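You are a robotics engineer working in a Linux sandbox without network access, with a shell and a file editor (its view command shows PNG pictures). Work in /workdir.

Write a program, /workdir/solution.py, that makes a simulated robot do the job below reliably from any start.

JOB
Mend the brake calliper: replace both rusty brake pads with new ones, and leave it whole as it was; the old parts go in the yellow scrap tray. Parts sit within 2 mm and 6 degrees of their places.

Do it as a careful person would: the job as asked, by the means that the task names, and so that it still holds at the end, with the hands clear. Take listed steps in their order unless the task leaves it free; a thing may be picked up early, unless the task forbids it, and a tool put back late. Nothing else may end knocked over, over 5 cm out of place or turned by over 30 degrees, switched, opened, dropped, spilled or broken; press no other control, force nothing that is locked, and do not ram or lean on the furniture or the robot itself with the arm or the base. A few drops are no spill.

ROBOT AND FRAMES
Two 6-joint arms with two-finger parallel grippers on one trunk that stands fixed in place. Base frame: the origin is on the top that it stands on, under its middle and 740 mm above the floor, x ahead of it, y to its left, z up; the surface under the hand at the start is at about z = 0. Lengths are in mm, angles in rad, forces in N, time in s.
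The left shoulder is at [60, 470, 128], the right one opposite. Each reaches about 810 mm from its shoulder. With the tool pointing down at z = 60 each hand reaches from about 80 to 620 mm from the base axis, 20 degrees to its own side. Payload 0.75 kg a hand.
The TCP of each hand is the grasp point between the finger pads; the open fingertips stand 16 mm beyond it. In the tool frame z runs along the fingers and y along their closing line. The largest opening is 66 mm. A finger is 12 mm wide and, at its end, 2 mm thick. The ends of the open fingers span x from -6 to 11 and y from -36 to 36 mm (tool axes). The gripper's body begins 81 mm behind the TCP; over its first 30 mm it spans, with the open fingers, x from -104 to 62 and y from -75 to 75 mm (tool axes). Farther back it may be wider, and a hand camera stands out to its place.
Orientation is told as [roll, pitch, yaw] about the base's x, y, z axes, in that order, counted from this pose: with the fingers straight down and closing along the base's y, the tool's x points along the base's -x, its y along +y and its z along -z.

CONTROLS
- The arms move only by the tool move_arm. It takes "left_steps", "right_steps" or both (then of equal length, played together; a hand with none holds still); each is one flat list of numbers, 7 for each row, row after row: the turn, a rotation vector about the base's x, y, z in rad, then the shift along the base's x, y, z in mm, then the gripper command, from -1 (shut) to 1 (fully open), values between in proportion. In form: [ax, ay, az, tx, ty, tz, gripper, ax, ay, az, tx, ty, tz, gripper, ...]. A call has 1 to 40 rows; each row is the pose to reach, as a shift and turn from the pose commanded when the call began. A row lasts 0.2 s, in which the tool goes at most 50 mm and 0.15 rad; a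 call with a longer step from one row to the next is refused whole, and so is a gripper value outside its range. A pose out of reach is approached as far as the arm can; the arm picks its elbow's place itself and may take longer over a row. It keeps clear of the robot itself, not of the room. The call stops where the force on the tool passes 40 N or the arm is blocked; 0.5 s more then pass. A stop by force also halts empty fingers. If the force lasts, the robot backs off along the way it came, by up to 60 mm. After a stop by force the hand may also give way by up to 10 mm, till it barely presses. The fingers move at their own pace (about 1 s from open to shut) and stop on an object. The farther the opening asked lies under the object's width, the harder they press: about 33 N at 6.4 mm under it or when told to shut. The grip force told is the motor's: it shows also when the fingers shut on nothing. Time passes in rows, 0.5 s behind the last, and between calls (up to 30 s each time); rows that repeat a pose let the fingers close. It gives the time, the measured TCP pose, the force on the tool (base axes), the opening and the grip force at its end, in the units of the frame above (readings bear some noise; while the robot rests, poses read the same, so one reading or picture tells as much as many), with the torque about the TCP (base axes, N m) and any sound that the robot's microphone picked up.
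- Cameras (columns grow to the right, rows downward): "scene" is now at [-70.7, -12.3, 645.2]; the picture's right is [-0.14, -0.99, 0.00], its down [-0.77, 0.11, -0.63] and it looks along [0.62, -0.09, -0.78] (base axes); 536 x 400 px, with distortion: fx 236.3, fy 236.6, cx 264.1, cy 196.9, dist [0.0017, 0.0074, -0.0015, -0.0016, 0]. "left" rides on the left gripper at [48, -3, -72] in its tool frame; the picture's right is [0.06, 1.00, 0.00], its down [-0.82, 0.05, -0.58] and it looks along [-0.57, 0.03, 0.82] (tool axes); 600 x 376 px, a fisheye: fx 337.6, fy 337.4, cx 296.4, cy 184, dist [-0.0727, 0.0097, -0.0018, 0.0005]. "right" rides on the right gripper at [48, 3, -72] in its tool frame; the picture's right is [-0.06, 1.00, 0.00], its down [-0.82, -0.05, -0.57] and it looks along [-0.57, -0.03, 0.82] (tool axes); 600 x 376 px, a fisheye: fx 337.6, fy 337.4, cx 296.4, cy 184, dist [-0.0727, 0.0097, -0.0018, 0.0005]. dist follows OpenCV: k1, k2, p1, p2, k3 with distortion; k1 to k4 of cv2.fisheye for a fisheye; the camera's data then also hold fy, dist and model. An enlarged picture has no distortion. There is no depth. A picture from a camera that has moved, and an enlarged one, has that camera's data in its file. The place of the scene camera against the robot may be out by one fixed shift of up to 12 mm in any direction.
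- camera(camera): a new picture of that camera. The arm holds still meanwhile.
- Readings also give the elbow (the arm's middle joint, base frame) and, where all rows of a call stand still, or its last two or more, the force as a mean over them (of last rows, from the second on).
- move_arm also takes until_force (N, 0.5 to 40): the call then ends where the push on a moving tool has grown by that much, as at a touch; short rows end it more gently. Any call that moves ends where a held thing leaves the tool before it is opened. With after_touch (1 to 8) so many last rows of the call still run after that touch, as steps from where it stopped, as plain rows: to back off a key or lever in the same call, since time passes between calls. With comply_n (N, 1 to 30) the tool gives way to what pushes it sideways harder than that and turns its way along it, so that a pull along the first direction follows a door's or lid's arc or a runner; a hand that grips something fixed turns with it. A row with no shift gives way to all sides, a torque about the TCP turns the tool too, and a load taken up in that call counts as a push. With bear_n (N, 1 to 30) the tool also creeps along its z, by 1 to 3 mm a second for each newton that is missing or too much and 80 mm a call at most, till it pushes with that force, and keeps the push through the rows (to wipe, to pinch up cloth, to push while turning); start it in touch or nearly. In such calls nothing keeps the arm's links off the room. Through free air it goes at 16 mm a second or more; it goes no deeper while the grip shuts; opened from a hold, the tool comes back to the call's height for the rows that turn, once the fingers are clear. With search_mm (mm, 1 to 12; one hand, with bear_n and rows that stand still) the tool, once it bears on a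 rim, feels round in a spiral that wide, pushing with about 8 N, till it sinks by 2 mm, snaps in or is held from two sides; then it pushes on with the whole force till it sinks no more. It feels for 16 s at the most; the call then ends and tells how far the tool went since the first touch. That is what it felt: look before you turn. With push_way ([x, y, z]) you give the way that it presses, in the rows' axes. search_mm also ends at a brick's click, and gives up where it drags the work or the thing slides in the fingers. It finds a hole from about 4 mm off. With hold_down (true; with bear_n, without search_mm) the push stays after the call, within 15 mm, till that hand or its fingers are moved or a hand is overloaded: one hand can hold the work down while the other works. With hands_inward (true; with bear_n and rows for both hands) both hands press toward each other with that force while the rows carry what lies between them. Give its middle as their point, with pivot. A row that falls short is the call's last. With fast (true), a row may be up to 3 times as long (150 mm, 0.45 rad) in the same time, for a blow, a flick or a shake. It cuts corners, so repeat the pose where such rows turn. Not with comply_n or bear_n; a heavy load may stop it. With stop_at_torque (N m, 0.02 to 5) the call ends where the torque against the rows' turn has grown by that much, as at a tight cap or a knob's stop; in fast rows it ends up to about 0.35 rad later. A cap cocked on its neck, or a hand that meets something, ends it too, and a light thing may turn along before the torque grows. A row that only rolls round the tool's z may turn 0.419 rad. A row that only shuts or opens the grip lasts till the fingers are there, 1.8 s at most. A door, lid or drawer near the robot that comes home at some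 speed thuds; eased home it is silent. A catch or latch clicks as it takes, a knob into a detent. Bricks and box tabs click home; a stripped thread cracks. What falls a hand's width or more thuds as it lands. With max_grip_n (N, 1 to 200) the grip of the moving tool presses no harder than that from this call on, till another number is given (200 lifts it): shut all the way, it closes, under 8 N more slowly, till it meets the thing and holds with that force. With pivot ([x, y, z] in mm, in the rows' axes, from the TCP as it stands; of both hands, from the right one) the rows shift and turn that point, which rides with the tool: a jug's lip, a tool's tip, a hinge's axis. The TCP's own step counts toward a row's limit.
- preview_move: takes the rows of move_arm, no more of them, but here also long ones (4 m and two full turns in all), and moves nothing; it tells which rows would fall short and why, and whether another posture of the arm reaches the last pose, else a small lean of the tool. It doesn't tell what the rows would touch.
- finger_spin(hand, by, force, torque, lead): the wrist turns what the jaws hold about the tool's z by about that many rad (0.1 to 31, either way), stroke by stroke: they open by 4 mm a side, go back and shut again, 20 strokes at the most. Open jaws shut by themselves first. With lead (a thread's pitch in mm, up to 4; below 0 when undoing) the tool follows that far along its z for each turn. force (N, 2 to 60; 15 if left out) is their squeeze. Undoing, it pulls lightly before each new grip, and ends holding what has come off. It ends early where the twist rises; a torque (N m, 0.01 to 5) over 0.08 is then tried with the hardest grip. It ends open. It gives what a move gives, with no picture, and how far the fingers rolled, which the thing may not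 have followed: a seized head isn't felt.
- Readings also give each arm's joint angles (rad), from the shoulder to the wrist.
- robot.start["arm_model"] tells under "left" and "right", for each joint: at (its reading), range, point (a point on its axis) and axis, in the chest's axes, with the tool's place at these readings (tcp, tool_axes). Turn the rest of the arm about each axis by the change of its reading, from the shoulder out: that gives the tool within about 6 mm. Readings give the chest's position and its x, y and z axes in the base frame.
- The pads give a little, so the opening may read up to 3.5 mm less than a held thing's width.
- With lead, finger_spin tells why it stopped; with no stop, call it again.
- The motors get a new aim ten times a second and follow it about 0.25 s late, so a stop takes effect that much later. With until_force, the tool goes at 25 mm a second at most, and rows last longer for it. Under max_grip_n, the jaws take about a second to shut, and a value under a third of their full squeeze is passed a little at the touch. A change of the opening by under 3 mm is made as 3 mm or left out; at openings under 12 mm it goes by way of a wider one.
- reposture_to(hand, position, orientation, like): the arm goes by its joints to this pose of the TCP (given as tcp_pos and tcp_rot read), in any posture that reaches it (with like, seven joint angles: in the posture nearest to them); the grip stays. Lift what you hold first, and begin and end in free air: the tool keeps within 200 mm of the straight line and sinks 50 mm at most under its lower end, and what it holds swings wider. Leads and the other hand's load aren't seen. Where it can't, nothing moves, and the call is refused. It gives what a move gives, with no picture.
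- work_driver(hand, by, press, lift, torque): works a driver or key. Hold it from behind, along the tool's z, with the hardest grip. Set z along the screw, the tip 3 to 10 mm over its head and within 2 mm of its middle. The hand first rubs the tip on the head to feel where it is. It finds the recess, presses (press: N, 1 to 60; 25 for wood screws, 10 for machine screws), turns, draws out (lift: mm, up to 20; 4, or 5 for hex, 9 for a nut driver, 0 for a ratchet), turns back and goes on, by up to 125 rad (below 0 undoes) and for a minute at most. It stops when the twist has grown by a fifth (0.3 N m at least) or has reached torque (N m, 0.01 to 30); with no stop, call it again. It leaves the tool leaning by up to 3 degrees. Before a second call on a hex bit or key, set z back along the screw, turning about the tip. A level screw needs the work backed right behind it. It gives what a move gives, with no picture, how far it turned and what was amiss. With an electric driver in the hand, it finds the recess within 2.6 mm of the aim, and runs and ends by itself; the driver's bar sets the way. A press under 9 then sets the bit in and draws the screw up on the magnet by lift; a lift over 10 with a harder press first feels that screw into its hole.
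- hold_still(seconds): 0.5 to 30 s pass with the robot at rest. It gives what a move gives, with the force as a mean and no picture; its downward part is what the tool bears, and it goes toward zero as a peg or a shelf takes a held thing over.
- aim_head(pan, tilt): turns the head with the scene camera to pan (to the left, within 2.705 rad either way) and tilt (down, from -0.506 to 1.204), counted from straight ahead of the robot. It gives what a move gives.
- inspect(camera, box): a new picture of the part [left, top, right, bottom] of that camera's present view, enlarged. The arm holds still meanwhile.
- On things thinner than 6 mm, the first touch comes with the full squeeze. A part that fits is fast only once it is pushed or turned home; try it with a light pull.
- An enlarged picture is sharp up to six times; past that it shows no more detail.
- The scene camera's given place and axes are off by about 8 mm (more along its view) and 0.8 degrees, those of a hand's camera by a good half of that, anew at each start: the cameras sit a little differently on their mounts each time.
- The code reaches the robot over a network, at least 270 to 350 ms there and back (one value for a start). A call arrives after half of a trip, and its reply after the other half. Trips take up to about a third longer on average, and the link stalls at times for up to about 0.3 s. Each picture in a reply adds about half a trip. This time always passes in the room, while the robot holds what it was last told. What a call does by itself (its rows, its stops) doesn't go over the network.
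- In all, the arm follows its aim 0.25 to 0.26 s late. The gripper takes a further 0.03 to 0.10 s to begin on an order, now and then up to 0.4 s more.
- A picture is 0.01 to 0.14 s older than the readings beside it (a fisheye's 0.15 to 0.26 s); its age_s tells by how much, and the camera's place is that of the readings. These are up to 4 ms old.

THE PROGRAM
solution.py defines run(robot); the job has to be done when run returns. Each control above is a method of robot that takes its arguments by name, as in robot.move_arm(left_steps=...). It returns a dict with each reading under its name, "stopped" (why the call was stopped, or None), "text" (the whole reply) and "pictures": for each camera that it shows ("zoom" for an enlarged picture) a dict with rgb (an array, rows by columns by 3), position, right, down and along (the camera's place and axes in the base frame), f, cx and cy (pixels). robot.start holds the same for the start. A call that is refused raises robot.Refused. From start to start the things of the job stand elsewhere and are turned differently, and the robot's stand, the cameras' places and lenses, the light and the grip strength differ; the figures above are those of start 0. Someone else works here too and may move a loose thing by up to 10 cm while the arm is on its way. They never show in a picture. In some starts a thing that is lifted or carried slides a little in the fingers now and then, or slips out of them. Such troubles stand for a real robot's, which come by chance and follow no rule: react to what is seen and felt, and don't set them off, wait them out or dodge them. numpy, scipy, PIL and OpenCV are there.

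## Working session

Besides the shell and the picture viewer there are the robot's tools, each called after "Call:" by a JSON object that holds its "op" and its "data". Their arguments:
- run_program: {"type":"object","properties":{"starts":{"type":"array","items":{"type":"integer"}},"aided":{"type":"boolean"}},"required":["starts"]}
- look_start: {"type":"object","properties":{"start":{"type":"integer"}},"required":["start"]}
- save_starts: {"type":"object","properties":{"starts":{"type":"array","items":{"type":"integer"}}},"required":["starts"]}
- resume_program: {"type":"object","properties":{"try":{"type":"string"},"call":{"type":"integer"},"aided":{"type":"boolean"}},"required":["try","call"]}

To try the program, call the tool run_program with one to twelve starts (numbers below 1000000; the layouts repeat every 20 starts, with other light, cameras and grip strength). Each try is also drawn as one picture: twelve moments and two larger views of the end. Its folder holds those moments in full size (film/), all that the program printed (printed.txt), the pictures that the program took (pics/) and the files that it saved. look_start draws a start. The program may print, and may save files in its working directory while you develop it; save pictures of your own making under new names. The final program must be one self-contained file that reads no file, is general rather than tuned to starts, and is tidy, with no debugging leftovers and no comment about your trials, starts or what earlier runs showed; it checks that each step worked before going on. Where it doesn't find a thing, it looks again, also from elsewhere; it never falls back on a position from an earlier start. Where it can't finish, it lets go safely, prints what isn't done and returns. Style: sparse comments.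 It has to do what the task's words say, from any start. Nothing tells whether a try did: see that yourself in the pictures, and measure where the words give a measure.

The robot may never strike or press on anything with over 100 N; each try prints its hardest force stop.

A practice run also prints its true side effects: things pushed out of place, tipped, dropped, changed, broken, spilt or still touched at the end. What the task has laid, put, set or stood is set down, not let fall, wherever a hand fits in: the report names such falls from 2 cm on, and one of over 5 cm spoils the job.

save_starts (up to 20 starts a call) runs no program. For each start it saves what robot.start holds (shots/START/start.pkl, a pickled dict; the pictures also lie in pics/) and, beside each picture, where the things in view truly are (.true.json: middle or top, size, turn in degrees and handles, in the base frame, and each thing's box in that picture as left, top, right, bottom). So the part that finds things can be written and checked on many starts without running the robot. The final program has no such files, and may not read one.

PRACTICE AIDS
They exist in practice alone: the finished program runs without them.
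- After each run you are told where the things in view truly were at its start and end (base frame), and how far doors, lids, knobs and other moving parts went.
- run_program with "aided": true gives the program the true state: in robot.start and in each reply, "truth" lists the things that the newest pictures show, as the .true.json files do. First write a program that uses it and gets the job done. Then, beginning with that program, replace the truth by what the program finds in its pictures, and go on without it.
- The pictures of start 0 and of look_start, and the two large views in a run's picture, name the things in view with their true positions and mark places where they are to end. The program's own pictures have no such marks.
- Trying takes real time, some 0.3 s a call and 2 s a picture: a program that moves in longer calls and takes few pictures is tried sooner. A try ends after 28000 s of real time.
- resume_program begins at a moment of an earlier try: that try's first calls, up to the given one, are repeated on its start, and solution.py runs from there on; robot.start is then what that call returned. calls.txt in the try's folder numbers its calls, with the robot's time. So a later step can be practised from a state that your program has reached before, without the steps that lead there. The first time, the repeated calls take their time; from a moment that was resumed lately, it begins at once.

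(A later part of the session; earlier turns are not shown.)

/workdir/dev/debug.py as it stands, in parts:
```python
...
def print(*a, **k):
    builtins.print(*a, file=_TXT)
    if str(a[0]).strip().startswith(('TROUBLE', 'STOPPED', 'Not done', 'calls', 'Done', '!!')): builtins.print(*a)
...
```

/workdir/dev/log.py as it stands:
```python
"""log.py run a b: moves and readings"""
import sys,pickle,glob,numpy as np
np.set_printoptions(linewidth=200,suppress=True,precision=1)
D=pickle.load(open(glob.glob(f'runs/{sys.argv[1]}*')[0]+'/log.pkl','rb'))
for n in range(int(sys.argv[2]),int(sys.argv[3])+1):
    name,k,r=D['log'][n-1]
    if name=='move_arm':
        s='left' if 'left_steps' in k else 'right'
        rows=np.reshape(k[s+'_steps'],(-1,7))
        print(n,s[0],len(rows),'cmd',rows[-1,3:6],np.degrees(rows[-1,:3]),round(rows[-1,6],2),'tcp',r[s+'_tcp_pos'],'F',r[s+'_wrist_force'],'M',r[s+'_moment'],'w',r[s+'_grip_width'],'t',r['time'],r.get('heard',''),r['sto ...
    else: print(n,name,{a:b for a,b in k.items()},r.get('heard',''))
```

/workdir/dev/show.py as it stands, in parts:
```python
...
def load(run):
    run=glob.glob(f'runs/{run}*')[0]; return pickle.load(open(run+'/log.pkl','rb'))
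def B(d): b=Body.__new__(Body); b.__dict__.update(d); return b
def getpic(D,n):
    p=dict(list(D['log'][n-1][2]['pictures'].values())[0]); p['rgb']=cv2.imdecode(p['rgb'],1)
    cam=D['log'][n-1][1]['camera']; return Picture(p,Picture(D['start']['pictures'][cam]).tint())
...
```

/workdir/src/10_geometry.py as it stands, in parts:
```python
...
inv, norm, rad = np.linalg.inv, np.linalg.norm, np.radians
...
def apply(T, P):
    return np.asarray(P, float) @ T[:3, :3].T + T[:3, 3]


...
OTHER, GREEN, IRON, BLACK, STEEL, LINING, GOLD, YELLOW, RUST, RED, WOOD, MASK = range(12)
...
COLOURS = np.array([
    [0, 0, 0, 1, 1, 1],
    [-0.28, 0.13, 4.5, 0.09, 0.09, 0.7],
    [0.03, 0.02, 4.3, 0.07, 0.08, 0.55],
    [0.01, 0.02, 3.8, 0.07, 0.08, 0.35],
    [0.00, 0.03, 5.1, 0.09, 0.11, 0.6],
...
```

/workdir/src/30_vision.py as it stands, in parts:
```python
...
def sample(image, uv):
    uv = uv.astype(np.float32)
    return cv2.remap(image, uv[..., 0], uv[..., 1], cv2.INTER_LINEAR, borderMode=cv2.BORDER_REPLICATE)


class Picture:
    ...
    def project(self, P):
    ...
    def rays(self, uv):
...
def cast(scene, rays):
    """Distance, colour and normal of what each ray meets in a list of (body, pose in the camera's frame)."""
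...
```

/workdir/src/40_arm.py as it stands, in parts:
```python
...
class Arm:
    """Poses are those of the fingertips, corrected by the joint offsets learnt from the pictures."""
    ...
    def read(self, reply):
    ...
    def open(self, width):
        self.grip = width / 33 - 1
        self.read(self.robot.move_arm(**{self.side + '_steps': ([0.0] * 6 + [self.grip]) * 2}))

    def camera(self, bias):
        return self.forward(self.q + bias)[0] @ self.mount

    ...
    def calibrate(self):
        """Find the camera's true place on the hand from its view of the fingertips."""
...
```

Call:
{"op": "run_program", "data": {"starts": [29,31,36,21,22,24,26,33,34,38]}}

```text
start 29: the program ran to its end; ended at 303 s after 206 calls; force stops 0; side effects: bp worn0 is still touched; picture: runs/012_start29/film.png
truly, at the start (base frame, mm): new brake pad middle [290.0, -73.0, 31.0], turned 91.0 degrees; new brake pad middle [292.0, -121.0, 31.0], turned -89.0 degrees; pad pin middle [245.0, 73.0, 81.0], turned -90.0 degrees; rusty brake pad middle [245.0, 86.0, 66.0], turned 90.0 degrees; rusty brake pad middle [245.0, 74.0, 66.0], turned -90.0 degrees; yellow scrap tray top [225.0, 300.0, 4.0], turned -90.0 degrees; leaflet middle [467.0, -115.0, 133.0], turned -84.0 degrees; pad stand middle [291.0, -97.0, 10.0], turned -89.0 degrees; scrap tray middle [225.0, 300.0, 14.0], turned -90.0 degrees; pin rest middle [175.0, -106.0, 7.0], turned -90.0 degrees
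truly, at the end (base frame, mm): new brake pad middle [290.0, -73.0, 31.0], turned 91.0 degrees; new brake pad middle [292.0, -121.0, 31.0], turned -89.0 degrees; pad pin middle [179.0, -100.0, 16.0], turned -178.0 degrees; rusty brake pad middle [228.0, 306.0, 126.0], turned 91.0 degrees; rusty brake pad middle [245.0, 74.0, 66.0], turned -90.0 degrees; yellow scrap tray top [225.0, 300.0, 4.0], turned -90.0 degrees; scrap tray middle [225.0, 300.0, 14.0], turned -90.0 degrees; roller weight middle [254.0, -466.0, 16.0], turned -180.0 degrees; roller weight middle [196.0, -466.0, 16.0], turned 0.0 degrees; roller weight middle [254.0, -510.0, 16.0], turned -180.0 degrees; roller weight middle [196.0, -510.0, 16.0], turned 0.0 degrees; slide guide middle [323.0, -450.0, 9.0], turned 0.0 degrees; roller board middle [225.0, -510.0, 4.0], turned -90.0 degrees; slide guide middle [323.0, -500.0, 9.0], turned 0.0 degrees; roller weight middle [254.0, -554.0, 16.0], turned -180.0 degrees; roller weight middle [196.0, -554.0, 16.0], turned 0.0 degrees
   TROUBLE 72 the pin rest is not where it was
   TROUBLE 87 the pad pin is not where it was
   TROUBLE 95 the pin rest is not where it was
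   TROUBLE 112 the pin rest is not where it was
   TROUBLE 175 the rusty pad is not where it was
   TROUBLE 182 the rusty pad is not where it was
   TROUBLE 189 the rusty pad is not where it was
   TROUBLE 196 the rusty pad is not where it was
   TROUBLE 203 the rusty pad is not where it was
Not done: the rusty pad is not where it was
calls 206 pictures 86

start 31: the program ran to its end; ended at 226 s after 175 calls; force stops 0; side effects: none; picture: runs/012_start31/film.png
truly, at the start (base frame, mm): new brake pad middle [367.0, -190.0, 31.0], turned 98.0 degrees; new brake pad middle [374.0, -238.0, 31.0], turned -82.0 degrees; pad pin middle [345.0, 23.0, 81.0], turned -90.0 degrees; rusty brake pad middle [345.0, 36.0, 66.0], turned 90.0 degrees; rusty brake pad middle [345.0, 24.0, 66.0], turned -90.0 degrees; yellow scrap tray top [325.0, 250.0, 4.0], turned -90.0 degrees; pin rest middle [275.0, -156.0, 7.0], turned -90.0 degrees; pad stand middle [371.0, -214.0, 10.0], turned -82.0 degrees; scrap tray middle [325.0, 250.0, 14.0], turned -90.0 degrees; leaflet middle [568.0, -98.0, 133.0], turned -89.0 degrees; roller weight middle [296.0, -516.0, 16.0], turned 0.0 degrees; roller weight middle [354.0, -516.0, 16.0], turned -180.0 degrees; slide guide middle [423.0, -500.0, 9.0], turned 0.0 degrees; roller weight middle [296.0, -560.0, 16.0], turned 0.0 degrees
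truly, at the end (base frame, mm): new brake pad middle [367.0, -190.0, 31.0], turned 98.0 degrees; new brake pad middle [374.0, -238.0, 31.0], turned -82.0 degrees; pad pin middle [279.0, -149.0, 16.0], turned 180.0 degrees; rusty brake pad middle [345.0, 36.0, 66.0], turned 90.0 degrees; rusty brake pad middle [345.0, 24.0, 66.0], turned -90.0 degrees; yellow scrap tray top [325.0, 250.0, 4.0], turned -90.0 degrees; roller weight middle [296.0, -516.0, 16.0], turned 0.0 degrees; pin rest middle [276.0, -155.0, 7.0], turned -90.0 degrees; scrap tray middle [325.0, 250.0, 14.0], turned -90.0 degrees; roller weight middle [296.0, -560.0, 16.0], turned 0.0 degrees; roller weight middle [354.0, -516.0, 16.0], turned -180.0 degrees; leaflet middle [568.0, -98.0, 133.0], turned -89.0 degrees; roller board middle [325.0, -560.0, 4.0], turned -90.0 degrees; roller weight middle [354.0, -560.0, 16.0], turned -180.0 degrees; pad stand middle [371.0, -214.0, 10.0], turned -82.0 degrees; roller weight middle [296.0, -604.0, 16.0], turned 0.0 degrees
   TROUBLE 96 the left hand met something
   TROUBLE 111 the left hand met something
   TROUBLE 127 the left hand met something
   TROUBLE 143 the left hand met something
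   TROUBLE 172 the left hand met something
Not done: the left hand met something
calls 175 pictures 44

start 36: the program ran to its end; ended at 424 s after 308 calls; force stops 1, the hardest at 40 N; side effects: none; picture: runs/012_start36/film.png
truly, at the start (base frame, mm): new brake pad middle [169.0, -279.0, 31.0], turned 122.0 degrees; new brake pad middle [194.0, -319.0, 31.0], turned -58.0 degrees; pad pin middle [145.0, -77.0, 81.0], turned -90.0 degrees; rusty brake pad middle [145.0, -64.0, 66.0], turned 90.0 degrees; rusty brake pad middle [145.0, -76.0, 66.0], turned -90.0 degrees; yellow scrap tray top [125.0, 150.0, 4.0], turned -90.0 degrees; pad stand middle [181.0, -299.0, 10.0], turned -58.0 degrees; slide guide middle [224.0, -600.0, 9.0], turned 0.0 degrees; slide guide middle [224.0, -650.0, 9.0], turned 0.0 degrees; spring bolt middle [175.0, 635.0, 15.0], turned -90.0 degrees; roller weight middle [154.0, -616.0, 16.0], turned -180.0 degrees; leaflet middle [366.0, -75.0, 133.0], turned -95.0 degrees; spring bolt middle [135.0, 635.0, 15.0], turned -90.0 degrees; roller weight middle [154.0, -660.0, 16.0], turned -180.0 degrees; slide guide middle [224.0, -700.0, 9.0], turned 0.0 degrees; roller weight middle [97.0, -616.0, 16.0], turned 0.0 degrees
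truly, at the end (base frame, mm): new brake pad middle [145.0, -64.0, 66.0], turned 90.0 degrees; new brake pad middle [144.0, -76.0, 66.0], turned -90.0 degrees; pad pin middle [145.0, -77.0, 81.0], turned -8.0 degrees; rusty brake pad middle [125.0, 125.0, 8.0], turned -90.0 degrees; rusty brake pad middle [124.0, 101.0, 12.0], turned 90.0 degrees; yellow scrap tray top [125.0, 150.0, 4.0], turned -90.0 degrees; pad stand middle [182.0, -299.0, 10.0], turned -58.0 degrees; slide guide middle [224.0, -600.0, 9.0], turned 0.0 degrees; roller weight middle [154.0, -616.0, 16.0], turned -180.0 degrees; spring bolt middle [175.0, 635.0, 15.0], turned -90.0 degrees; spring bolt middle [135.0, 635.0, 15.0], turned -90.0 degrees; pin rest middle [75.0, -255.0, 7.0], turned -90.0 degrees; roller weight middle [97.0, -616.0, 16.0], turned 0.0 degrees; slide guide middle [224.0, -650.0, 9.0], turned 0.0 degrees; bolt block middle [115.0, 635.0, 8.0], turned -90.0 degrees; roller weight middle [154.0, -660.0, 16.0], turned -180.0 degrees
!! in tray? 0.2 0.06214810773268683
!! in tray? 0.35 0.46154006379234347
   STOPPED 302 move_arm stopped in row 3 (right hand): the force on the tool passed its limit at 40 N (the readings are from after the stop); the commanded pose is now the measured one
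   TROUBLE 302 stopped in row 3 (right hand): the force on the tool passed its limit at 40 N (the readings are from after the stop); the commanded pose is now the measured one
calls 308 pictures 97

start 21: the program ran to its end; ended at 210 s after 147 calls; force stops 0; side effects: bp worn0 is still touched; picture: runs/012_start21/film.png
truly, at the start (base frame, mm): new brake pad middle [355.0, -171.0, 31.0], turned 92.0 degrees; new brake pad middle [357.0, -219.0, 31.0], turned -88.0 degrees; pad pin middle [295.0, -27.0, 81.0], turned -90.0 degrees; rusty brake pad middle [295.0, -14.0, 66.0], turned 90.0 degrees; rusty brake pad middle [295.0, -26.0, 66.0], turned -90.0 degrees; yellow scrap tray top [275.0, 200.0, 4.0], turned -90.0 degrees; pad stand middle [356.0, -195.0, 10.0], turned -88.0 degrees; pin rest middle [225.0, -206.0, 7.0], turned -90.0 degrees; scrap tray middle [275.0, 200.0, 14.0], turned -90.0 degrees; leaflet middle [548.0, -106.0, 133.0], turned -85.0 degrees; slide guide middle [373.0, -550.0, 9.0], turned 0.0 degrees
truly, at the end (base frame, mm): new brake pad middle [355.0, -171.0, 31.0], turned 92.0 degrees; new brake pad middle [357.0, -219.0, 31.0], turned -88.0 degrees; pad pin middle [226.0, -200.0, 16.0], turned -179.0 degrees; rusty brake pad middle [276.0, 195.0, 126.0], turned 90.0 degrees; rusty brake pad middle [295.0, -26.0, 66.0], turned -90.0 degrees; yellow scrap tray top [275.0, 200.0, 4.0], turned -90.0 degrees; scrap tray middle [275.0, 200.0, 14.0], turned -90.0 degrees; roller weight middle [246.0, -566.0, 16.0], turned 0.0 degrees; roller weight middle [304.0, -566.0, 16.0], turned -180.0 degrees; roller weight middle [246.0, -610.0, 16.0], turned 0.0 degrees; slide guide middle [373.0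, -550.0, 9.0], turned 0.0 degrees; roller weight middle [304.0, -610.0, 16.0], turned -180.0 degrees; roller board middle [275.0, -610.0, 4.0], turned -90.0 degrees; slide guide middle [373.0, -600.0, 9.0], turned 0.0 degrees; roller weight middle [246.0, -654.0, 16.0], turned 0.0 degrees; pin rest middle [225.0, -205.0, 7.0], turned -90.0 degrees
   TROUBLE 115 the rusty pad is not where it was
   TROUBLE 122 the rusty pad is not where it was
   TROUBLE 129 the rusty pad is not where it was
   TROUBLE 137 the rusty pad is not where it was
   TROUBLE 144 the rusty pad is not where it was
Not done: the rusty pad is not where it was
calls 147 pictures 53

start 22: the program ran to its end; ended at 206 s after 142 calls; force stops 0; side effects: bp worn0 is still touched; picture: runs/012_start22/film.png
truly, at the start (base frame, mm): new brake pad middle [316.0, -162.0, 31.0], turned 108.0 degrees; new brake pad middle [331.0, -207.0, 31.0], turned -72.0 degrees; pad pin middle [295.0, 23.0, 81.0], turned -90.0 degrees; rusty brake pad middle [295.0, 36.0, 66.0], turned 90.0 degrees; rusty brake pad middle [295.0, 24.0, 66.0], turned -90.0 degrees; yellow scrap tray top [275.0, 250.0, 4.0], turned -90.0 degrees; pin rest middle [225.0, -156.0, 7.0], turned -90.0 degrees; pad stand middle [324.0, -185.0, 10.0], turned -72.0 degrees; scrap tray middle [275.0, 250.0, 14.0], turned -90.0 degrees; leaflet middle [555.0, -116.0, 133.0], turned -85.0 degrees
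truly, at the end (base frame, mm): new brake pad middle [316.0, -162.0, 31.0], turned 108.0 degrees; new brake pad middle [331.0, -207.0, 31.0], turned -72.0 degrees; pad pin middle [230.0, -152.0, 16.0], turned -180.0 degrees; rusty brake pad middle [275.0, 260.0, 125.0], turned 91.0 degrees; rusty brake pad middle [295.0, 24.0, 66.0], turned -90.0 degrees; yellow scrap tray top [275.0, 250.0, 4.0], turned -90.0 degrees; scrap tray middle [275.0, 250.0, 14.0], turned -90.0 degrees; roller weight middle [247.0, -516.0, 16.0], turned 0.0 degrees; roller weight middle [304.0, -516.0, 16.0], turned -180.0 degrees; roller weight middle [247.0, -560.0, 16.0], turned 0.0 degrees; roller weight middle [304.0, -560.0, 16.0], turned -180.0 degrees; roller board middle [275.0, -560.0, 4.0], turned -90.0 degrees; slide guide middle [374.0, -500.0, 9.0], turned 0.0 degrees; roller weight middle [247.0, -604.0, 16.0], turned 0.0 degrees; slide guide middle [374.0, -550.0, 9.0], turned 0.0 degrees; roller weight middle [304.0, -604.0, 16.0], turned -180.0 degrees
   TROUBLE 111 the rusty pad is not where it was
   TROUBLE 118 the rusty pad is not where it was
   TROUBLE 125 the rusty pad is not where it was
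   TROUBLE 132 the rusty pad is not where it was
   TROUBLE 139 the rusty pad is not where it was
Not done: the rusty pad is not where it was
calls 142 pictures 53

start 24: the program ran to its end; ended at 197 s after 141 calls; force stops 0; side effects: bp worn0 is still touched; picture: runs/012_start24/film.png
truly, at the start (base frame, mm): new brake pad middle [296.0, -165.0, 31.0], turned 53.0 degrees; new brake pad middle [268.0, -203.0, 31.0], turned -127.0 degrees; pad pin middle [245.0, 23.0, 81.0], turned -90.0 degrees; rusty brake pad middle [245.0, 36.0, 66.0], turned 90.0 degrees; rusty brake pad middle [245.0, 24.0, 66.0], turned -90.0 degrees; yellow scrap tray top [225.0, 250.0, 4.0], turned -90.0 degrees; pad stand middle [282.0, -184.0, 10.0], turned -127.0 degrees; leaflet middle [501.0, -139.0, 133.0], turned -82.0 degrees; pin rest middle [175.0, -156.0, 7.0], turned -90.0 degrees; scrap tray middle [225.0, 250.0, 14.0], turned -90.0 degrees; slide guide middle [323.0, -500.0, 9.0], turned 0.0 degrees; roller weight middle [254.0, -516.0, 16.0], turned -180.0 degrees; roller weight middle [196.0, -516.0, 16.0], turned 0.0 degrees
truly, at the end (base frame, mm): new brake pad middle [296.0, -165.0, 31.0], turned 53.0 degrees; new brake pad middle [268.0, -203.0, 31.0], turned -127.0 degrees; pad pin middle [177.0, -151.0, 16.0], turned -179.0 degrees; rusty brake pad middle [226.0, 255.0, 124.0], turned 91.0 degrees; rusty brake pad middle [245.0, 24.0, 66.0], turned -90.0 degrees; yellow scrap tray top [225.0, 250.0, 4.0], turned -90.0 degrees; scrap tray middle [225.0, 250.0, 14.0], turned -90.0 degrees; roller weight middle [254.0, -516.0, 16.0], turned -180.0 degrees; roller weight middle [196.0, -516.0, 16.0], turned 0.0 degrees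; slide guide middle [323.0, -500.0, 9.0], turned 0.0 degrees; roller weight middle [254.0, -560.0, 16.0], turned -180.0 degrees; roller weight middle [196.0, -560.0, 16.0], turned 0.0 degrees; roller board middle [225.0, -560.0, 4.0], turned -90.0 degrees; slide guide middle [323.0, -550.0, 9.0], turned 0.0 degrees; roller weight middle [254.0, -604.0, 16.0], turned -180.0 degrees; roller weight middle [196.0, -604.0, 16.0], turned 0.0 degrees
   TROUBLE 110 the rusty pad is not where it was
   TROUBLE 117 the rusty pad is not where it was
   TROUBLE 124 the rusty pad is not where it was
   TROUBLE 131 the rusty pad is not where it was
   TROUBLE 138 the rusty pad is not where it was
Not done: the rusty pad is not where it was
calls 141 pictures 56

start 26: the program ran to its end; ended at 196 s after 135 calls; force stops 0; side effects: bp worn0 is still touched; picture: runs/012_start26/film.png
truly, at the start (base frame, mm): new brake pad middle [338.0, -129.0, 31.0], turned 69.0 degrees; new brake pad middle [321.0, -174.0, 31.0], turned -111.0 degrees; pad pin middle [295.0, 23.0, 81.0], turned -90.0 degrees; rusty brake pad middle [295.0, 36.0, 66.0], turned 90.0 degrees; rusty brake pad middle [295.0, 24.0, 66.0], turned -90.0 degrees; yellow scrap tray top [275.0, 250.0, 4.0], turned -90.0 degrees; pad stand middle [330.0, -151.0, 10.0], turned -111.0 degrees; pin rest middle [225.0, -156.0, 7.0], turned -90.0 degrees; leaflet middle [525.0, -85.0, 133.0], turned -91.0 degrees; scrap tray middle [275.0, 250.0, 14.0], turned -90.0 degrees; slide guide middle [374.0, -500.0, 9.0], turned 0.0 degrees; roller weight middle [304.0, -516.0, 16.0], turned -180.0 degrees; roller weight middle [247.0, -516.0, 16.0], turned 0.0 degrees
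truly, at the end (base frame, mm): new brake pad middle [338.0, -129.0, 31.0], turned 69.0 degrees; new brake pad middle [321.0, -174.0, 31.0], turned -111.0 degrees; pad pin middle [226.0, -153.0, 16.0], turned -180.0 degrees; rusty brake pad middle [274.0, 263.0, 126.0], turned 91.0 degrees; rusty brake pad middle [295.0, 24.0, 66.0], turned -90.0 degrees; yellow scrap tray top [275.0, 250.0, 4.0], turned -90.0 degrees; scrap tray middle [275.0, 250.0, 14.0], turned -90.0 degrees; roller weight middle [247.0, -516.0, 16.0], turned 0.0 degrees; roller weight middle [304.0, -516.0, 16.0], turned -180.0 degrees; roller weight middle [247.0, -560.0, 16.0], turned 0.0 degrees; roller weight middle [304.0, -560.0, 16.0], turned -180.0 degrees; roller board middle [275.0, -560.0, 4.0], turned -90.0 degrees; slide guide middle [374.0, -500.0, 9.0], turned 0.0 degrees; roller weight middle [247.0, -604.0, 16.0], turned 0.0 degrees; roller weight middle [304.0, -604.0, 16.0], turned -180.0 degrees; slide guide middle [374.0, -550.0, 9.0], turned 0.0 degrees
   TROUBLE 104 the rusty pad is not where it was
   TROUBLE 111 the rusty pad is not where it was
   TROUBLE 118 the rusty pad is not where it was
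   TROUBLE 125 the rusty pad is not where it was
   TROUBLE 132 the rusty pad is not where it was
Not done: the rusty pad is not where it was
calls 135 pictures 51

start 33: the program ran to its end; ended at 218 s after 151 calls; force stops 0; side effects: bp worn0 is still touched; picture: runs/012_start33/film.png
truly, at the start (base frame, mm): new brake pad middle [287.0, -156.0, 31.0], turned 113.0 degrees; new brake pad middle [305.0, -200.0, 31.0], turned -67.0 degrees; pad pin middle [245.0, -27.0, 81.0], turned -90.0 degrees; rusty brake pad middle [245.0, -14.0, 66.0], turned 90.0 degrees; rusty brake pad middle [245.0, -26.0, 66.0], turned -90.0 degrees; yellow scrap tray top [225.0, 200.0, 4.0], turned -90.0 degrees; pad stand middle [296.0, -178.0, 10.0], turned -67.0 degrees; leaflet middle [501.0, -195.0, 133.0], turned -84.0 degrees; pin rest middle [175.0, -206.0, 7.0], turned -90.0 degrees; scrap tray middle [225.0, 200.0, 14.0], turned -90.0 degrees; slide guide middle [323.0, -550.0, 9.0], turned 0.0 degrees
truly, at the end (base frame, mm): new brake pad middle [287.0, -156.0, 31.0], turned 113.0 degrees; new brake pad middle [305.0, -200.0, 31.0], turned -67.0 degrees; pad pin middle [181.0, -199.0, 16.0], turned -178.0 degrees; rusty brake pad middle [226.0, 212.0, 126.0], turned 90.0 degrees; rusty brake pad middle [245.0, -26.0, 66.0], turned -90.0 degrees; yellow scrap tray top [225.0, 200.0, 4.0], turned -90.0 degrees; scrap tray middle [225.0, 200.0, 14.0], turned -90.0 degrees; roller weight middle [254.0, -566.0, 16.0], turned -180.0 degrees; roller weight middle [196.0, -566.0, 16.0], turned 0.0 degrees; slide guide middle [323.0, -550.0, 9.0], turned 0.0 degrees; roller weight middle [254.0, -610.0, 16.0], turned -180.0 degrees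; roller weight middle [196.0, -610.0, 16.0], turned 0.0 degrees; roller board middle [225.0, -610.0, 4.0], turned -90.0 degrees; slide guide middle [323.0, -600.0, 9.0], turned 0.0 degrees; pin rest middle [178.0, -205.0, 7.0], turned -89.0 degrees; pad stand middle [296.0, -178.0, 10.0], turned -67.0 degrees
   TROUBLE 120 the rusty pad is not where it was
   TROUBLE 127 the rusty pad is not where it was
   TROUBLE 134 the rusty pad is not where it was
   TROUBLE 141 the rusty pad is not where it was
   TROUBLE 148 the rusty pad is not where it was
Not done: the rusty pad is not where it was
calls 151 pictures 54

start 34: the program ran to its end; ended at 209 s after 142 calls; force stops 0; side effects: bp worn0 is still touched; picture: runs/012_start34/film.png
truly, at the start (base frame, mm): new brake pad middle [286.0, -48.0, 31.0], turned 102.0 degrees; new brake pad middle [296.0, -95.0, 31.0], turned -78.0 degrees; pad pin middle [245.0, 73.0, 81.0], turned -90.0 degrees; rusty brake pad middle [245.0, 86.0, 66.0], turned 90.0 degrees; rusty brake pad middle [245.0, 74.0, 66.0], turned -90.0 degrees; yellow scrap tray top [225.0, 300.0, 4.0], turned -90.0 degrees; leaflet middle [464.0, -40.0, 133.0], turned -95.0 degrees; pad stand middle [291.0, -71.0, 10.0], turned -78.0 degrees; pin rest middle [175.0, -106.0, 7.0], turned -90.0 degrees; scrap tray middle [225.0, 300.0, 14.0], turned -90.0 degrees; slide guide middle [323.0, -450.0, 9.0], turned 0.0 degrees
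truly, at the end (base frame, mm): new brake pad middle [286.0, -48.0, 31.0], turned 102.0 degrees; new brake pad middle [296.0, -95.0, 31.0], turned -78.0 degrees; pad pin middle [177.0, -99.0, 16.0], turned -179.0 degrees; rusty brake pad middle [228.0, 305.0, 129.0], turned 91.0 degrees; rusty brake pad middle [245.0, 74.0, 66.0], turned -90.0 degrees; yellow scrap tray top [225.0, 300.0, 4.0], turned -90.0 degrees; scrap tray middle [225.0, 300.0, 14.0], turned -90.0 degrees; roller weight middle [254.0, -466.0, 16.0], turned -180.0 degrees; roller weight middle [196.0, -466.0, 16.0], turned 0.0 degrees; roller weight middle [254.0, -510.0, 16.0], turned -180.0 degrees; roller weight middle [196.0, -510.0, 16.0], turned 0.0 degrees; slide guide middle [323.0, -450.0, 9.0], turned 0.0 degrees; roller board middle [225.0, -510.0, 4.0], turned -90.0 degrees; slide guide middle [323.0, -500.0, 9.0], turned 0.0 degrees; roller weight middle [254.0, -554.0, 16.0], turned -180.0 degrees; roller weight middle [196.0, -554.0, 16.0], turned 0.0 degrees
   TROUBLE 110 the rusty pad is not where it was
   TROUBLE 117 the rusty pad is not where it was
   TROUBLE 124 the rusty pad is not where it was
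   TROUBLE 131 the rusty pad is not where it was
   TROUBLE 139 the rusty pad is not where it was
Not done: the rusty pad is not where it was
calls 142 pictures 50

start 38: the program ran to its end; ended at 199 s after 133 calls; force stops 0; side effects: bp worn0 is still touched; picture: runs/012_start38/film.png
truly, at the start (base frame, mm): new brake pad middle [258.0, -184.0, 31.0], turned 90.0 degrees; new brake pad middle [258.0, -231.0, 31.0], turned -90.0 degrees; pad pin middle [195.0, -77.0, 81.0], turned -90.0 degrees; rusty brake pad middle [195.0, -64.0, 66.0], turned 90.0 degrees; rusty brake pad middle [195.0, -76.0, 66.0], turned -90.0 degrees; yellow scrap tray top [175.0, 150.0, 4.0], turned -90.0 degrees; leaflet middle [466.0, -258.0, 133.0], turned -90.0 degrees; pad stand middle [258.0, -207.0, 10.0], turned -90.0 degrees; spring bolt middle [225.0, 635.0, 15.0], turned -90.0 degrees; spring bolt middle [185.0, 635.0, 15.0], turned -90.0 degrees; slide guide middle [273.0, -600.0, 9.0], turned 0.0 degrees; bolt block middle [165.0, 635.0, 8.0], turned -90.0 degrees; spring bolt middle [145.0, 635.0, 15.0], turned -90.0 degrees; pin rest middle [125.0, -256.0, 7.0], turned -90.0 degrees; steel plate middle [260.0, 745.0, 13.0], turned -90.0 degrees; plate rest middle [260.0, 745.0, 6.0], turned -90.0 degrees
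truly, at the end (base frame, mm): new brake pad middle [258.0, -184.0, 31.0], turned 90.0 degrees; new brake pad middle [258.0, -231.0, 31.0], turned -90.0 degrees; pad pin middle [121.0, -253.0, 16.0], turned 0.0 degrees; rusty brake pad middle [176.0, 160.0, 127.0], turned 90.0 degrees; rusty brake pad middle [195.0, -76.0, 66.0], turned -90.0 degrees; yellow scrap tray top [175.0, 150.0, 4.0], turned -90.0 degrees; scrap tray middle [175.0, 150.0, 14.0], turned -90.0 degrees; slide guide middle [273.0, -600.0, 9.0], turned 0.0 degrees; roller weight middle [204.0, -616.0, 16.0], turned -180.0 degrees; pin rest middle [125.0, -256.0, 7.0], turned -90.0 degrees; roller weight middle [146.0, -616.0, 16.0], turned 0.0 degrees; pad stand middle [258.0, -207.0, 10.0], turned -90.0 degrees; leaflet middle [466.0, -258.0, 133.0], turned -90.0 degrees; slide guide middle [273.0, -650.0, 9.0], turned 0.0 degrees; roller weight middle [204.0, -660.0, 16.0], turned -180.0 degrees; roller weight middle [146.0, -660.0, 16.0], turned 0.0 degrees
   TROUBLE 102 the rusty pad is not where it was
   TROUBLE 109 the rusty pad is not where it was
   TROUBLE 116 the rusty pad is not where it was
   TROUBLE 123 the rusty pad is not where it was
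   TROUBLE 130 the rusty pad is not where it was
Not done: the rusty pad is not where it was
calls 133 pictures 52
```

```bash
cd /workdir && for s in 22 38; do awk '/== scrap/{f++} f==1' runs/012_start$s/log.txt | grep -v push | tail -8; done; echo; awk '/== scrap/{f++} f==1' runs/012_start31/log.txt; python3 dev/show.py 012_start22 4 0.5 109,111,111r,118
```

```text
 107 l calliper True 0.60 tip [  1.    6.1 133.2] F [ 0.1  0.2 -1.9] w 19.4
   107 rusty pad True 0.80 at [ 0.3  9.9 96.1] [  -0.3    4.2 -179.9] in hand [  0.6 -10.  -35.9] [-12.4  -0.1   0.1]
 109 l scrap tray True 1.00 tip [ -2.6   6.5 116.9] F [ 0.2 -1.1  2. ] w 19.4
   109 rusty pad True 0.87 at [-2.7  8.3 79.3] [  -0.2   -0.9 -177.9] in hand [ -0.  -10.1 -36.3] [-12.3  -0.1   0.2]
 111 l scrap tray True 0.74 tip [-1.7 23.3 55.5] F [ 0.8 -0.8  2.9] w 19.4
   111 rusty pad False 0.34 0.34 0.34 0.22 0.34 at [-1.8 12.5 19.4] [  -0.3  -30.9 -177.2] in hand [ -0.  -10.1 -36.3] [-12.3  -0.1   0.2]
   TROUBLE 111 the rusty pad is not where it was
== recover 111
 98 l calliper True 0.58 0.58 tip [ -0.5   6.5 134.9] F [-1.5  7.3 -4.7] w 19.8
   98 rusty pad True 0.80 at [ 0.1 11.6 98. ] [  0.3  -5.8 179.9] in hand [ -0.5 -11.4 -35.5] [-13.6  -0.3   0.3]
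 100 l scrap tray True 0.94 tip [ -0.9   4.2 118.2] F [-0.5 -1.4  2.9] w 19.8
   100 rusty pad True 0.72 at [-0.1  6.9 80.2] [ -0.5   0.6 179. ] in hand [ -0.3 -11.8 -36.2] [-13.5  -0.3   0.3]
 102 l scrap tray True 0.99 tip [-1.8 22.7 54.2] F [ 0.2 -0.7  2.6] w 19.8
   102 rusty pad False 0.21 0.21 0.21 0.13 0.21 at [-1.4 12.5 17.5] [  0.3  31.2 177. ] in hand [ -0.3 -11.8 -36.2] [-13.5  -0.3   0.3]
   TROUBLE 102 the rusty pad is not where it was
== recover 102

== scrap 75
 79 l calliper True 0.18 0.59 tip [-12.2  14.  133.5] F [ 6.8 -8.8  2.4] w 33.0
   79 rusty pad True 0.74 at [-0.1 10.5 40.2] [  0.4  -2.2 179.9]
 81 l calliper True 0.65 tip [  1.1  10.7 127.4] F [-6.3  8.8 -2.2] w 33.0
   81 rusty pad True 0.73 at [-0.2 10.5 40.3] [  0.3  -2.1 179.9]
 86 l calliper True 0.58 0.58 tip [-1.   7.8 98.1] F [-0.8  1.3 -1.2] w 33.0
   86 rusty pad True 0.74 at [-0.1 10.5 40.2] [  0.3  -2.1 179.9]
   TROUBLE 96 the left hand met something
== recover 96
```

View /tmp/m.png

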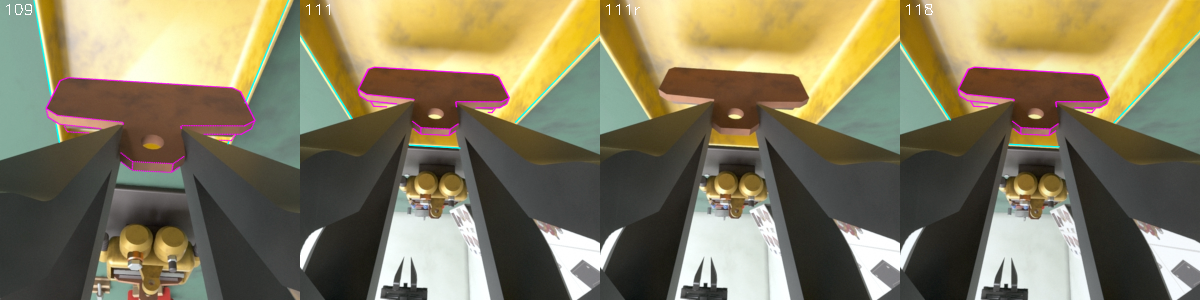

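```bash
cd /workdir && cat > dev/t22.py <<'E'
from show import *
# colour statistics per model colour in fitted pictures
import collections
def stats(run,ns=None):
    D=load(run); out=[]
    for f in D['fits']:
        n,w,b,T0,oth,(T,share,_),pp=f
        if w!='measure' or (ns and n not in ns): continue
        if any(o[0]==n for o in out): continue
        body=B(b); cols={s[1] for s in body.solids}
        if RUST not in cols: continue
        pic=getpic(D,n); uv=pic.project(apply(T,body.corners)); lo,hi=np.clip(uv.min(0),0,pic.size-1),np.clip(uv.max(0),0,pic.size-1)
        g=np.stack(np.meshgrid(*np.linspace(lo,hi,60).T),-1).reshape(-1,2)
        far,c,_=cast([(body,T)]+[(B(o),U) for o,U in oth],pic.rays(g)); own=cast([(body,T)],pic.rays(g))[0]<=far+1e-6
        F=sample(pic.features,g[None])[0]
        out.append((n,round(share,2),*[np.median(F[(c==k)&own],0) if ((c==k)&own).sum()>10 else None for k in (RUST,LINING)]))
    return out
for run in sys.argv[1:]:
    print(run)
    for o in stats(run)[2:9]: print('  ',*o)
E
python3 dev/t22.py 012_start22 012_start38 012_start36 012_start34; python3 dev/log.py 012_start31 84 96
```

```text
012_start22
   90 0.74 [0.37 0.28 4.29] [0.11 0.05 4.7 ]
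   97 0.78 [0.38 0.3  4.21] [0.08 0.04 4.73]
   99 0.82 [0.38 0.31 4.08] [0.15 0.07 4.78]
   107 0.8 [0.37 0.3  4.35] [0.01 0.09 4.82]
   109 0.87 [0.39 0.33 4.24] [0.18 0.39 4.86]
   111 0.34 [0.48 0.48 4.08] [0.15 0.4  5.14]
   116 0.84 [0.41 0.36 4.18] [0.16 0.35 4.84]
012_start38
   83 0.79 [0.37 0.29 4.06] [0.14 0.06 4.66]
   88 0.83 [0.37 0.29 4.06] [0.1  0.06 4.81]
   90 0.8 [0.37 0.29 3.98] [0.07 0.05 4.72]
   98 0.8 [0.35 0.28 4.24] [-0.18  0.12  4.83]
   100 0.72 [0.37 0.32 4.19] [0.3  0.98 4.42]
   102 0.21 [0.48 0.5  4.06] [0.08 0.41 5.28]
   107 0.79 [0.4  0.34 4.19] [0.15 0.28 5.19]
012_start36
   85 0.78 [0.39 0.3  4.04] [0.11 0.03 4.63]
   92 0.81 [0.4  0.31 4.03] [0.15 0.08 4.6 ]
   94 0.82 [0.4  0.31 3.93] [0.12 0.07 4.68]
   102 0.81 [0.39 0.3  4.25] [-0.15  0.12  4.86]
   104 0.8 [0.4  0.34 4.18] [0.27 0.88 4.47]
   106 0.6 [0.46 0.44 4.09] [0.17 0.41 5.16]
   116 0.64 [0.37 0.24 4.35] [0.1  0.   4.42]
012_start34
   96 0.76 [0.39 0.32 3.91] [0.14 0.1  4.64]
   98 0.8 [0.39 0.32 3.92] [0.14 0.09 4.6 ]
   106 0.77 [0.37 0.31 4.1 ] [0.03 0.13 4.59]
   108 0.89 [0.39 0.34 4.07] [0.07 0.17 4.89]
   110 0.21 [0.5  0.56 3.8 ] [0.16 0.4  5.03]
   115 0.84 [0.41 0.38 4.01] [0.17 0.36 4.75]
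   117 0.18 [0.5  0.59 3.86] [0.16 0.52 5.03]
84 l 1 cmd [ 0.  -0.8  4.9] [-0.4 -0.3  0.1] 0.0 tcp [349.8, 39.3, 105.0] F [0.1, 1.1, -0.2] M [0.06, 0.07, 0.05] w 33.0 t 108.7  
85 l 1 cmd [ 0.3 -0.2  2.8] [-0.2 -0.2  0.2] 0.0 tcp [349.7, 39.2, 106.0] F [-0.8, 1.3, -1.2] M [0.06, 0.09, -0.01] w 33.0 t 109.9  
86 inspect {'camera': 'left', 'box': [124, 0, 500, 376]} 
87 l 5 cmd [  0.3   4.5 -31.6] [1.  0.7 0.1] 0.0 tcp [350.1, 39.6, 87.3] F [2.2, -3.6, 9.7] M [0.23, 0.13, 0.04] w 33.3 t 113.0  
88 l 1 cmd [ 0.5 -2.8  1.5] [-0.1 -0.4  0.1] 0.0 tcp [350.1, 39.6, 87.3] F [-2.2, 3.3, 9.7] M [0.18, 0.25, -0.06] w 33.3 t 114.1  
89 l 1 cmd [ 0.3 -0.4 -1.1] [ 0.1 -0.1  0.2] 0.0 tcp [350.1, 39.6, 87.3] F [-2.2, 4.0, 9.4] M [0.19, 0.24, -0.05] w 33.3 t 115.1  
90 l 1 cmd [ 0.3 -0.1 -1.4] [ 0.2 -0.   0.2] 0.0 tcp [350.2, 39.6, 87.3] F [-2.8, 5.6, 11.0] M [0.25, 0.4, -0.16] w 33.4 t 116.2  
91 l 1 cmd [ 1.   0.4 -1.4] [ 0.   0.1 -0.1] 0.0 tcp [350.3, 39.6, 87.3] F [-5.4, 5.2, 11.8] M [0.15, 0.19, -0.06] w 33.4 t 117.2  
92 l 1 cmd [ 0.7  0.3 -1.4] [ 0.1  0.1 -0. ] 0.0 tcp [350.3, 39.6, 87.3] F [-5.5, 7.9, 9.4] M [0.16, 0.21, -0.03] w 33.4 t 118.3  
93 l 1 cmd [ 0.6  0.2 -1.4] [0.1 0.1 0. ] 0.0 tcp [350.2, 39.6, 87.3] F [-8.5, 9.7, 11.2] M [0.22, 0.25, 0.0] w 33.4 t 119.3  
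94 l 1 cmd [ 0.6  0.1 -1.4] [ 0.1  0.1 -0. ] 0.0 tcp [350.3, 39.5, 87.3] F [-6.5, 7.2, 12.8] M [0.35, 0.33, -0.03] w 33.6 t 120.5  
95 l 1 cmd [ 0.3  0.2 -1.4] [0.1 0.2 0.3] 0.0 tcp [351.0, 38.6, 87.5] F [-9.5, 11.5, 12.9] M [0.02, 0.02, -0.07] w 33.6 t 121.5  
96 l 1 cmd [-0.9  1.5 -1.7] [0.1 0.1 0.2] 0.0 tcp [351.1, 38.5, 87.5] F [-0.3, 0.8, 17.1] M [0.37, 0.33, -0.27] w 33.6 t 122.7  
```

```bash
cd /workdir && grep -h calibrate runs/012_*/log.txt | cut -c1-120; awk '/== scrap/{f++} f==2' runs/012_start31/log.txt;  python3 dev/show.py 012_start31 3 0.7 2,86,86r
```

```text
 2 calibrate True 0.75 0.75 0.75 [3.5 3.8 8.5] [-0.1  0.2  0. ]
 4 calibrate True 0.71 0.71 0.71 [2.9 2.7 4.7] [-0.3 -0.   0.2]
 2 calibrate False 0.57 0.57 0.57 [ 0. -0.  0.] [-0. -0.  0.]
 4 calibrate True 0.65 0.65 0.65 [-1.5  1.4 11. ] [ 0.3  0.1 -0. ]
 6 calibrate True 0.71 0.71 0.71 [ 1.  -3.6 -3.2] [ 0.1 -0.1  0.3]
 2 calibrate True 0.57 0.72 0.71 [-0.5  1.8  1.6] [ 0.1  0.1 -0.3]
 4 calibrate True 0.59 0.44 0.71 [ -3.4   2.5 -11.8] [ 0.  -0.1  0.1]
 2 calibrate True 0.71 0.71 0.71 [-0.  -1.1 -0.4] [-0.2  0.   0. ]
 4 calibrate True 0.75 0.75 0.75 [-0.4  4.4  0.4] [-0.1 -0.1  0.4]
 2 calibrate False 0.57 0.57 0.57 [0. 0. 0.] [-0. -0.  0.]
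 4 calibrate True 0.65 0.65 0.65 [3.3 1.  3.7] [ 0.   0.2 -0.1]
 6 calibrate False 0.54 0.43 0.51 [ 0. -0.  0.] [ 0. -0.  0.]
 8 calibrate True 0.55 0.55 0.81 [-3.9  5.2 -8.4] [0.2 0.1 0.4]
 2 calibrate True 0.72 0.72 0.72 [-0.7 -3.6 10.1] [-0.2 -0.1  0.4]
 4 calibrate True 0.70 0.70 0.70 [ 1.7  5.6 -2.4] [-0.3  0.   0.1]
 2 calibrate True 0.57 0.82 0.82 [-2.2 -1.3 -2.7] [ 0.1 -0.1 -0.2]
 4 calibrate True 0.44 0.71 0.71 [-2.  -0.  -9.1] [ 0.1 -0.1  0.5]
 2 calibrate True 0.57 0.65 0.66 [-4.2 -0.5  4.7] [-0.1  0.1 -0.4]
 4 calibrate True 0.74 0.75 0.74 [-3.7 -0.3 -1.8] [-0.1 -0.3  0.1]
 2 calibrate True 0.84 0.84 0.84 [ 4.7  1.7 -3.2] [-0.3  0.  -0.2]
 4 calibrate True 0.69 0.68 0.69 [ 1.9 -3.5  6.3] [ 0.  -0.1  0.3]
 2 calibrate True 0.57 0.57 0.83 [-0.7 -2.2 -3. ] [ 0.1  0.1 -0.1]
 4 calibrate True 0.74 0.74 0.74 [-2.1  0.1  6. ] [-0.2 -0.1  0.1]
== scrap 99
 101 l calliper True 0.65 tip [  1.7   7.4 129.2] F [  7.4 -10.1   2.1] w 33.0
   101 rusty pad True 0.80 at [ 0.  10.7 40.2] [  0.1  -2.4 179.9]
 104 l calliper True 0.61 tip [ -0.4   8.6 100.5] F [-4.2  5.7 -0.4] w 33.0
   104 rusty pad True 0.74 at [ 0.  10.5 40.3] [  0.3  -2.4 179.9]
   TROUBLE 111 the left hand met something
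== recover 111
```

View /tmp/m.png

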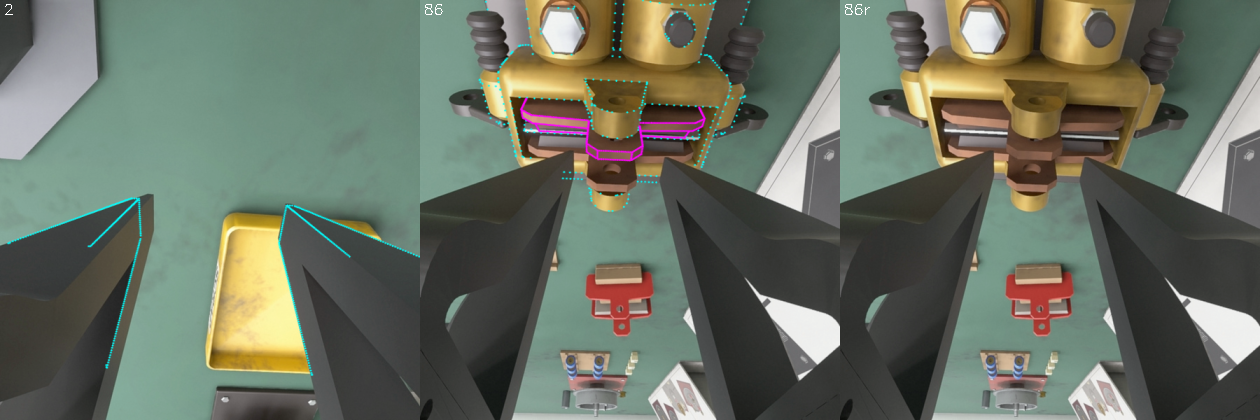

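```bash
cd /workdir && cat dev/t14.py | head -30; cat > dev/t23.py <<'E'
from show import *
import copy
COLOURS[BLACK]=eval(sys.argv[1])
ims=[]
for run in sorted(glob.glob('runs/01[012]_*')):
    D=pickle.load(open(run+'/log.pkl','rb'))
    seen=set()
    for f in D['fits']:
        n,w,b,T0,oth,(T,share,_),pp=f
        if w!='calibrate' or n in seen: continue
        seen.add(n); side=D['log'][n-1][1]['camera']
        class R: start=D['start']
        arm=Arm(R,side); arm.read(D['log'][n-2][2])
        p=dict(D['log'][n-1][2]['pictures']['zoom']); p['rgb']=cv2.imdecode(p['rgb'],1)
        R.inspect=staticmethod(lambda **k: {'pictures':{'zoom':p}})
        _f=fit; got=[]
        def fit(*a,**k):
            o=_f(*a,**k); got.append((a,o)); return o
        ok=arm.calibrate(); fit=_f
        old=max((g for g in D['fits'] if g[0]==n),key=lambda g:g[5][1])
        pic=got[0][0][0]; new=inv(pic.aim)@inv(arm.mount)
        # the start picture as a check
        arm2=Arm(R,side); arm2.look=lambda pts: arm2.lens; arm2.lens.pose=arm2.camera(arm2.bias)
        ok2=arm2.calibrate()
        print(run[5:],n,side[0],ok,np.array([o[1] for a,o in got]),'old',round(old[5][1],2),'new-old',(new[:3,3]-old[5][0][:3,3]).round(1),'mount',(inv(arm.stated_mount)@arm.mount)[:3,3].round(1),'start',ok2,(arm2.mount[:3,3]-arm.mount[:3,3]).round(1))
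E
python3 dev/t23.py "[0.04,0.1,3.8,0.1,0.3,0.45]"
```

```text
from show import *
for run in sys.argv[1:]:
    D=load(run)
    class R:
        start=D['start']
        def inspect(s,**k): return {'pictures':{'zoom':getpic(D,s.n).data}}
    r=R()
    for side,n in(('left',2),('right',4)):
        a=Arm(r,side); a.read(D['log'][n-2][2]); r.n=n; sh=[]; _f=fit
        import S; S.fit=lambda *x,**k:(lambda o:(sh.append(round(float(o[1]),2)),o)[1])(_f(*x,**k))
        ok=a.calibrate(); S.fit=_f; print(run,side,ok,sh,(inv(a.stated_mount)@a.mount)[:3,3])
    seen=set(); out=[]
    for f in D['fits']:
        if f[1]=='track' and f[0] not in seen:
            seen.add(f[0])
            if f[5][1]>0.4: continue
            pic=getpic(D,f[0]); b=B(f[2]); oth=[(B(o),U) for o,U in f[4]]
            w=search(pic,b,f[3],oth,25)[0]; T,sh,_=fit(pic,b,w,oth,(10,7,5,3,2,1.2,.7,.5),(15,.08)); T2,sh2,_=fit(pic,b,w,oth,(4,3,2,1.2,.7,.5),(15,.08))
            out.append(f"{f[0]}:{max(g[5][1] for g in D['fits'] if g[0]==f[0] and g[1]=='track'):.2f}>{sh:.2f}/{sh2:.2f}({norm((T-f[3])[:3,3]):.0f})")
    print('  ',*out)Traceback (most recent call last):
  File "/workdir/dev/t23.py", line 21, in <module>
    pic=got[0][0][0]; new=inv(pic.aim)@inv(arm.mount)
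        ~~~^^^
IndexError: list index out of range
```

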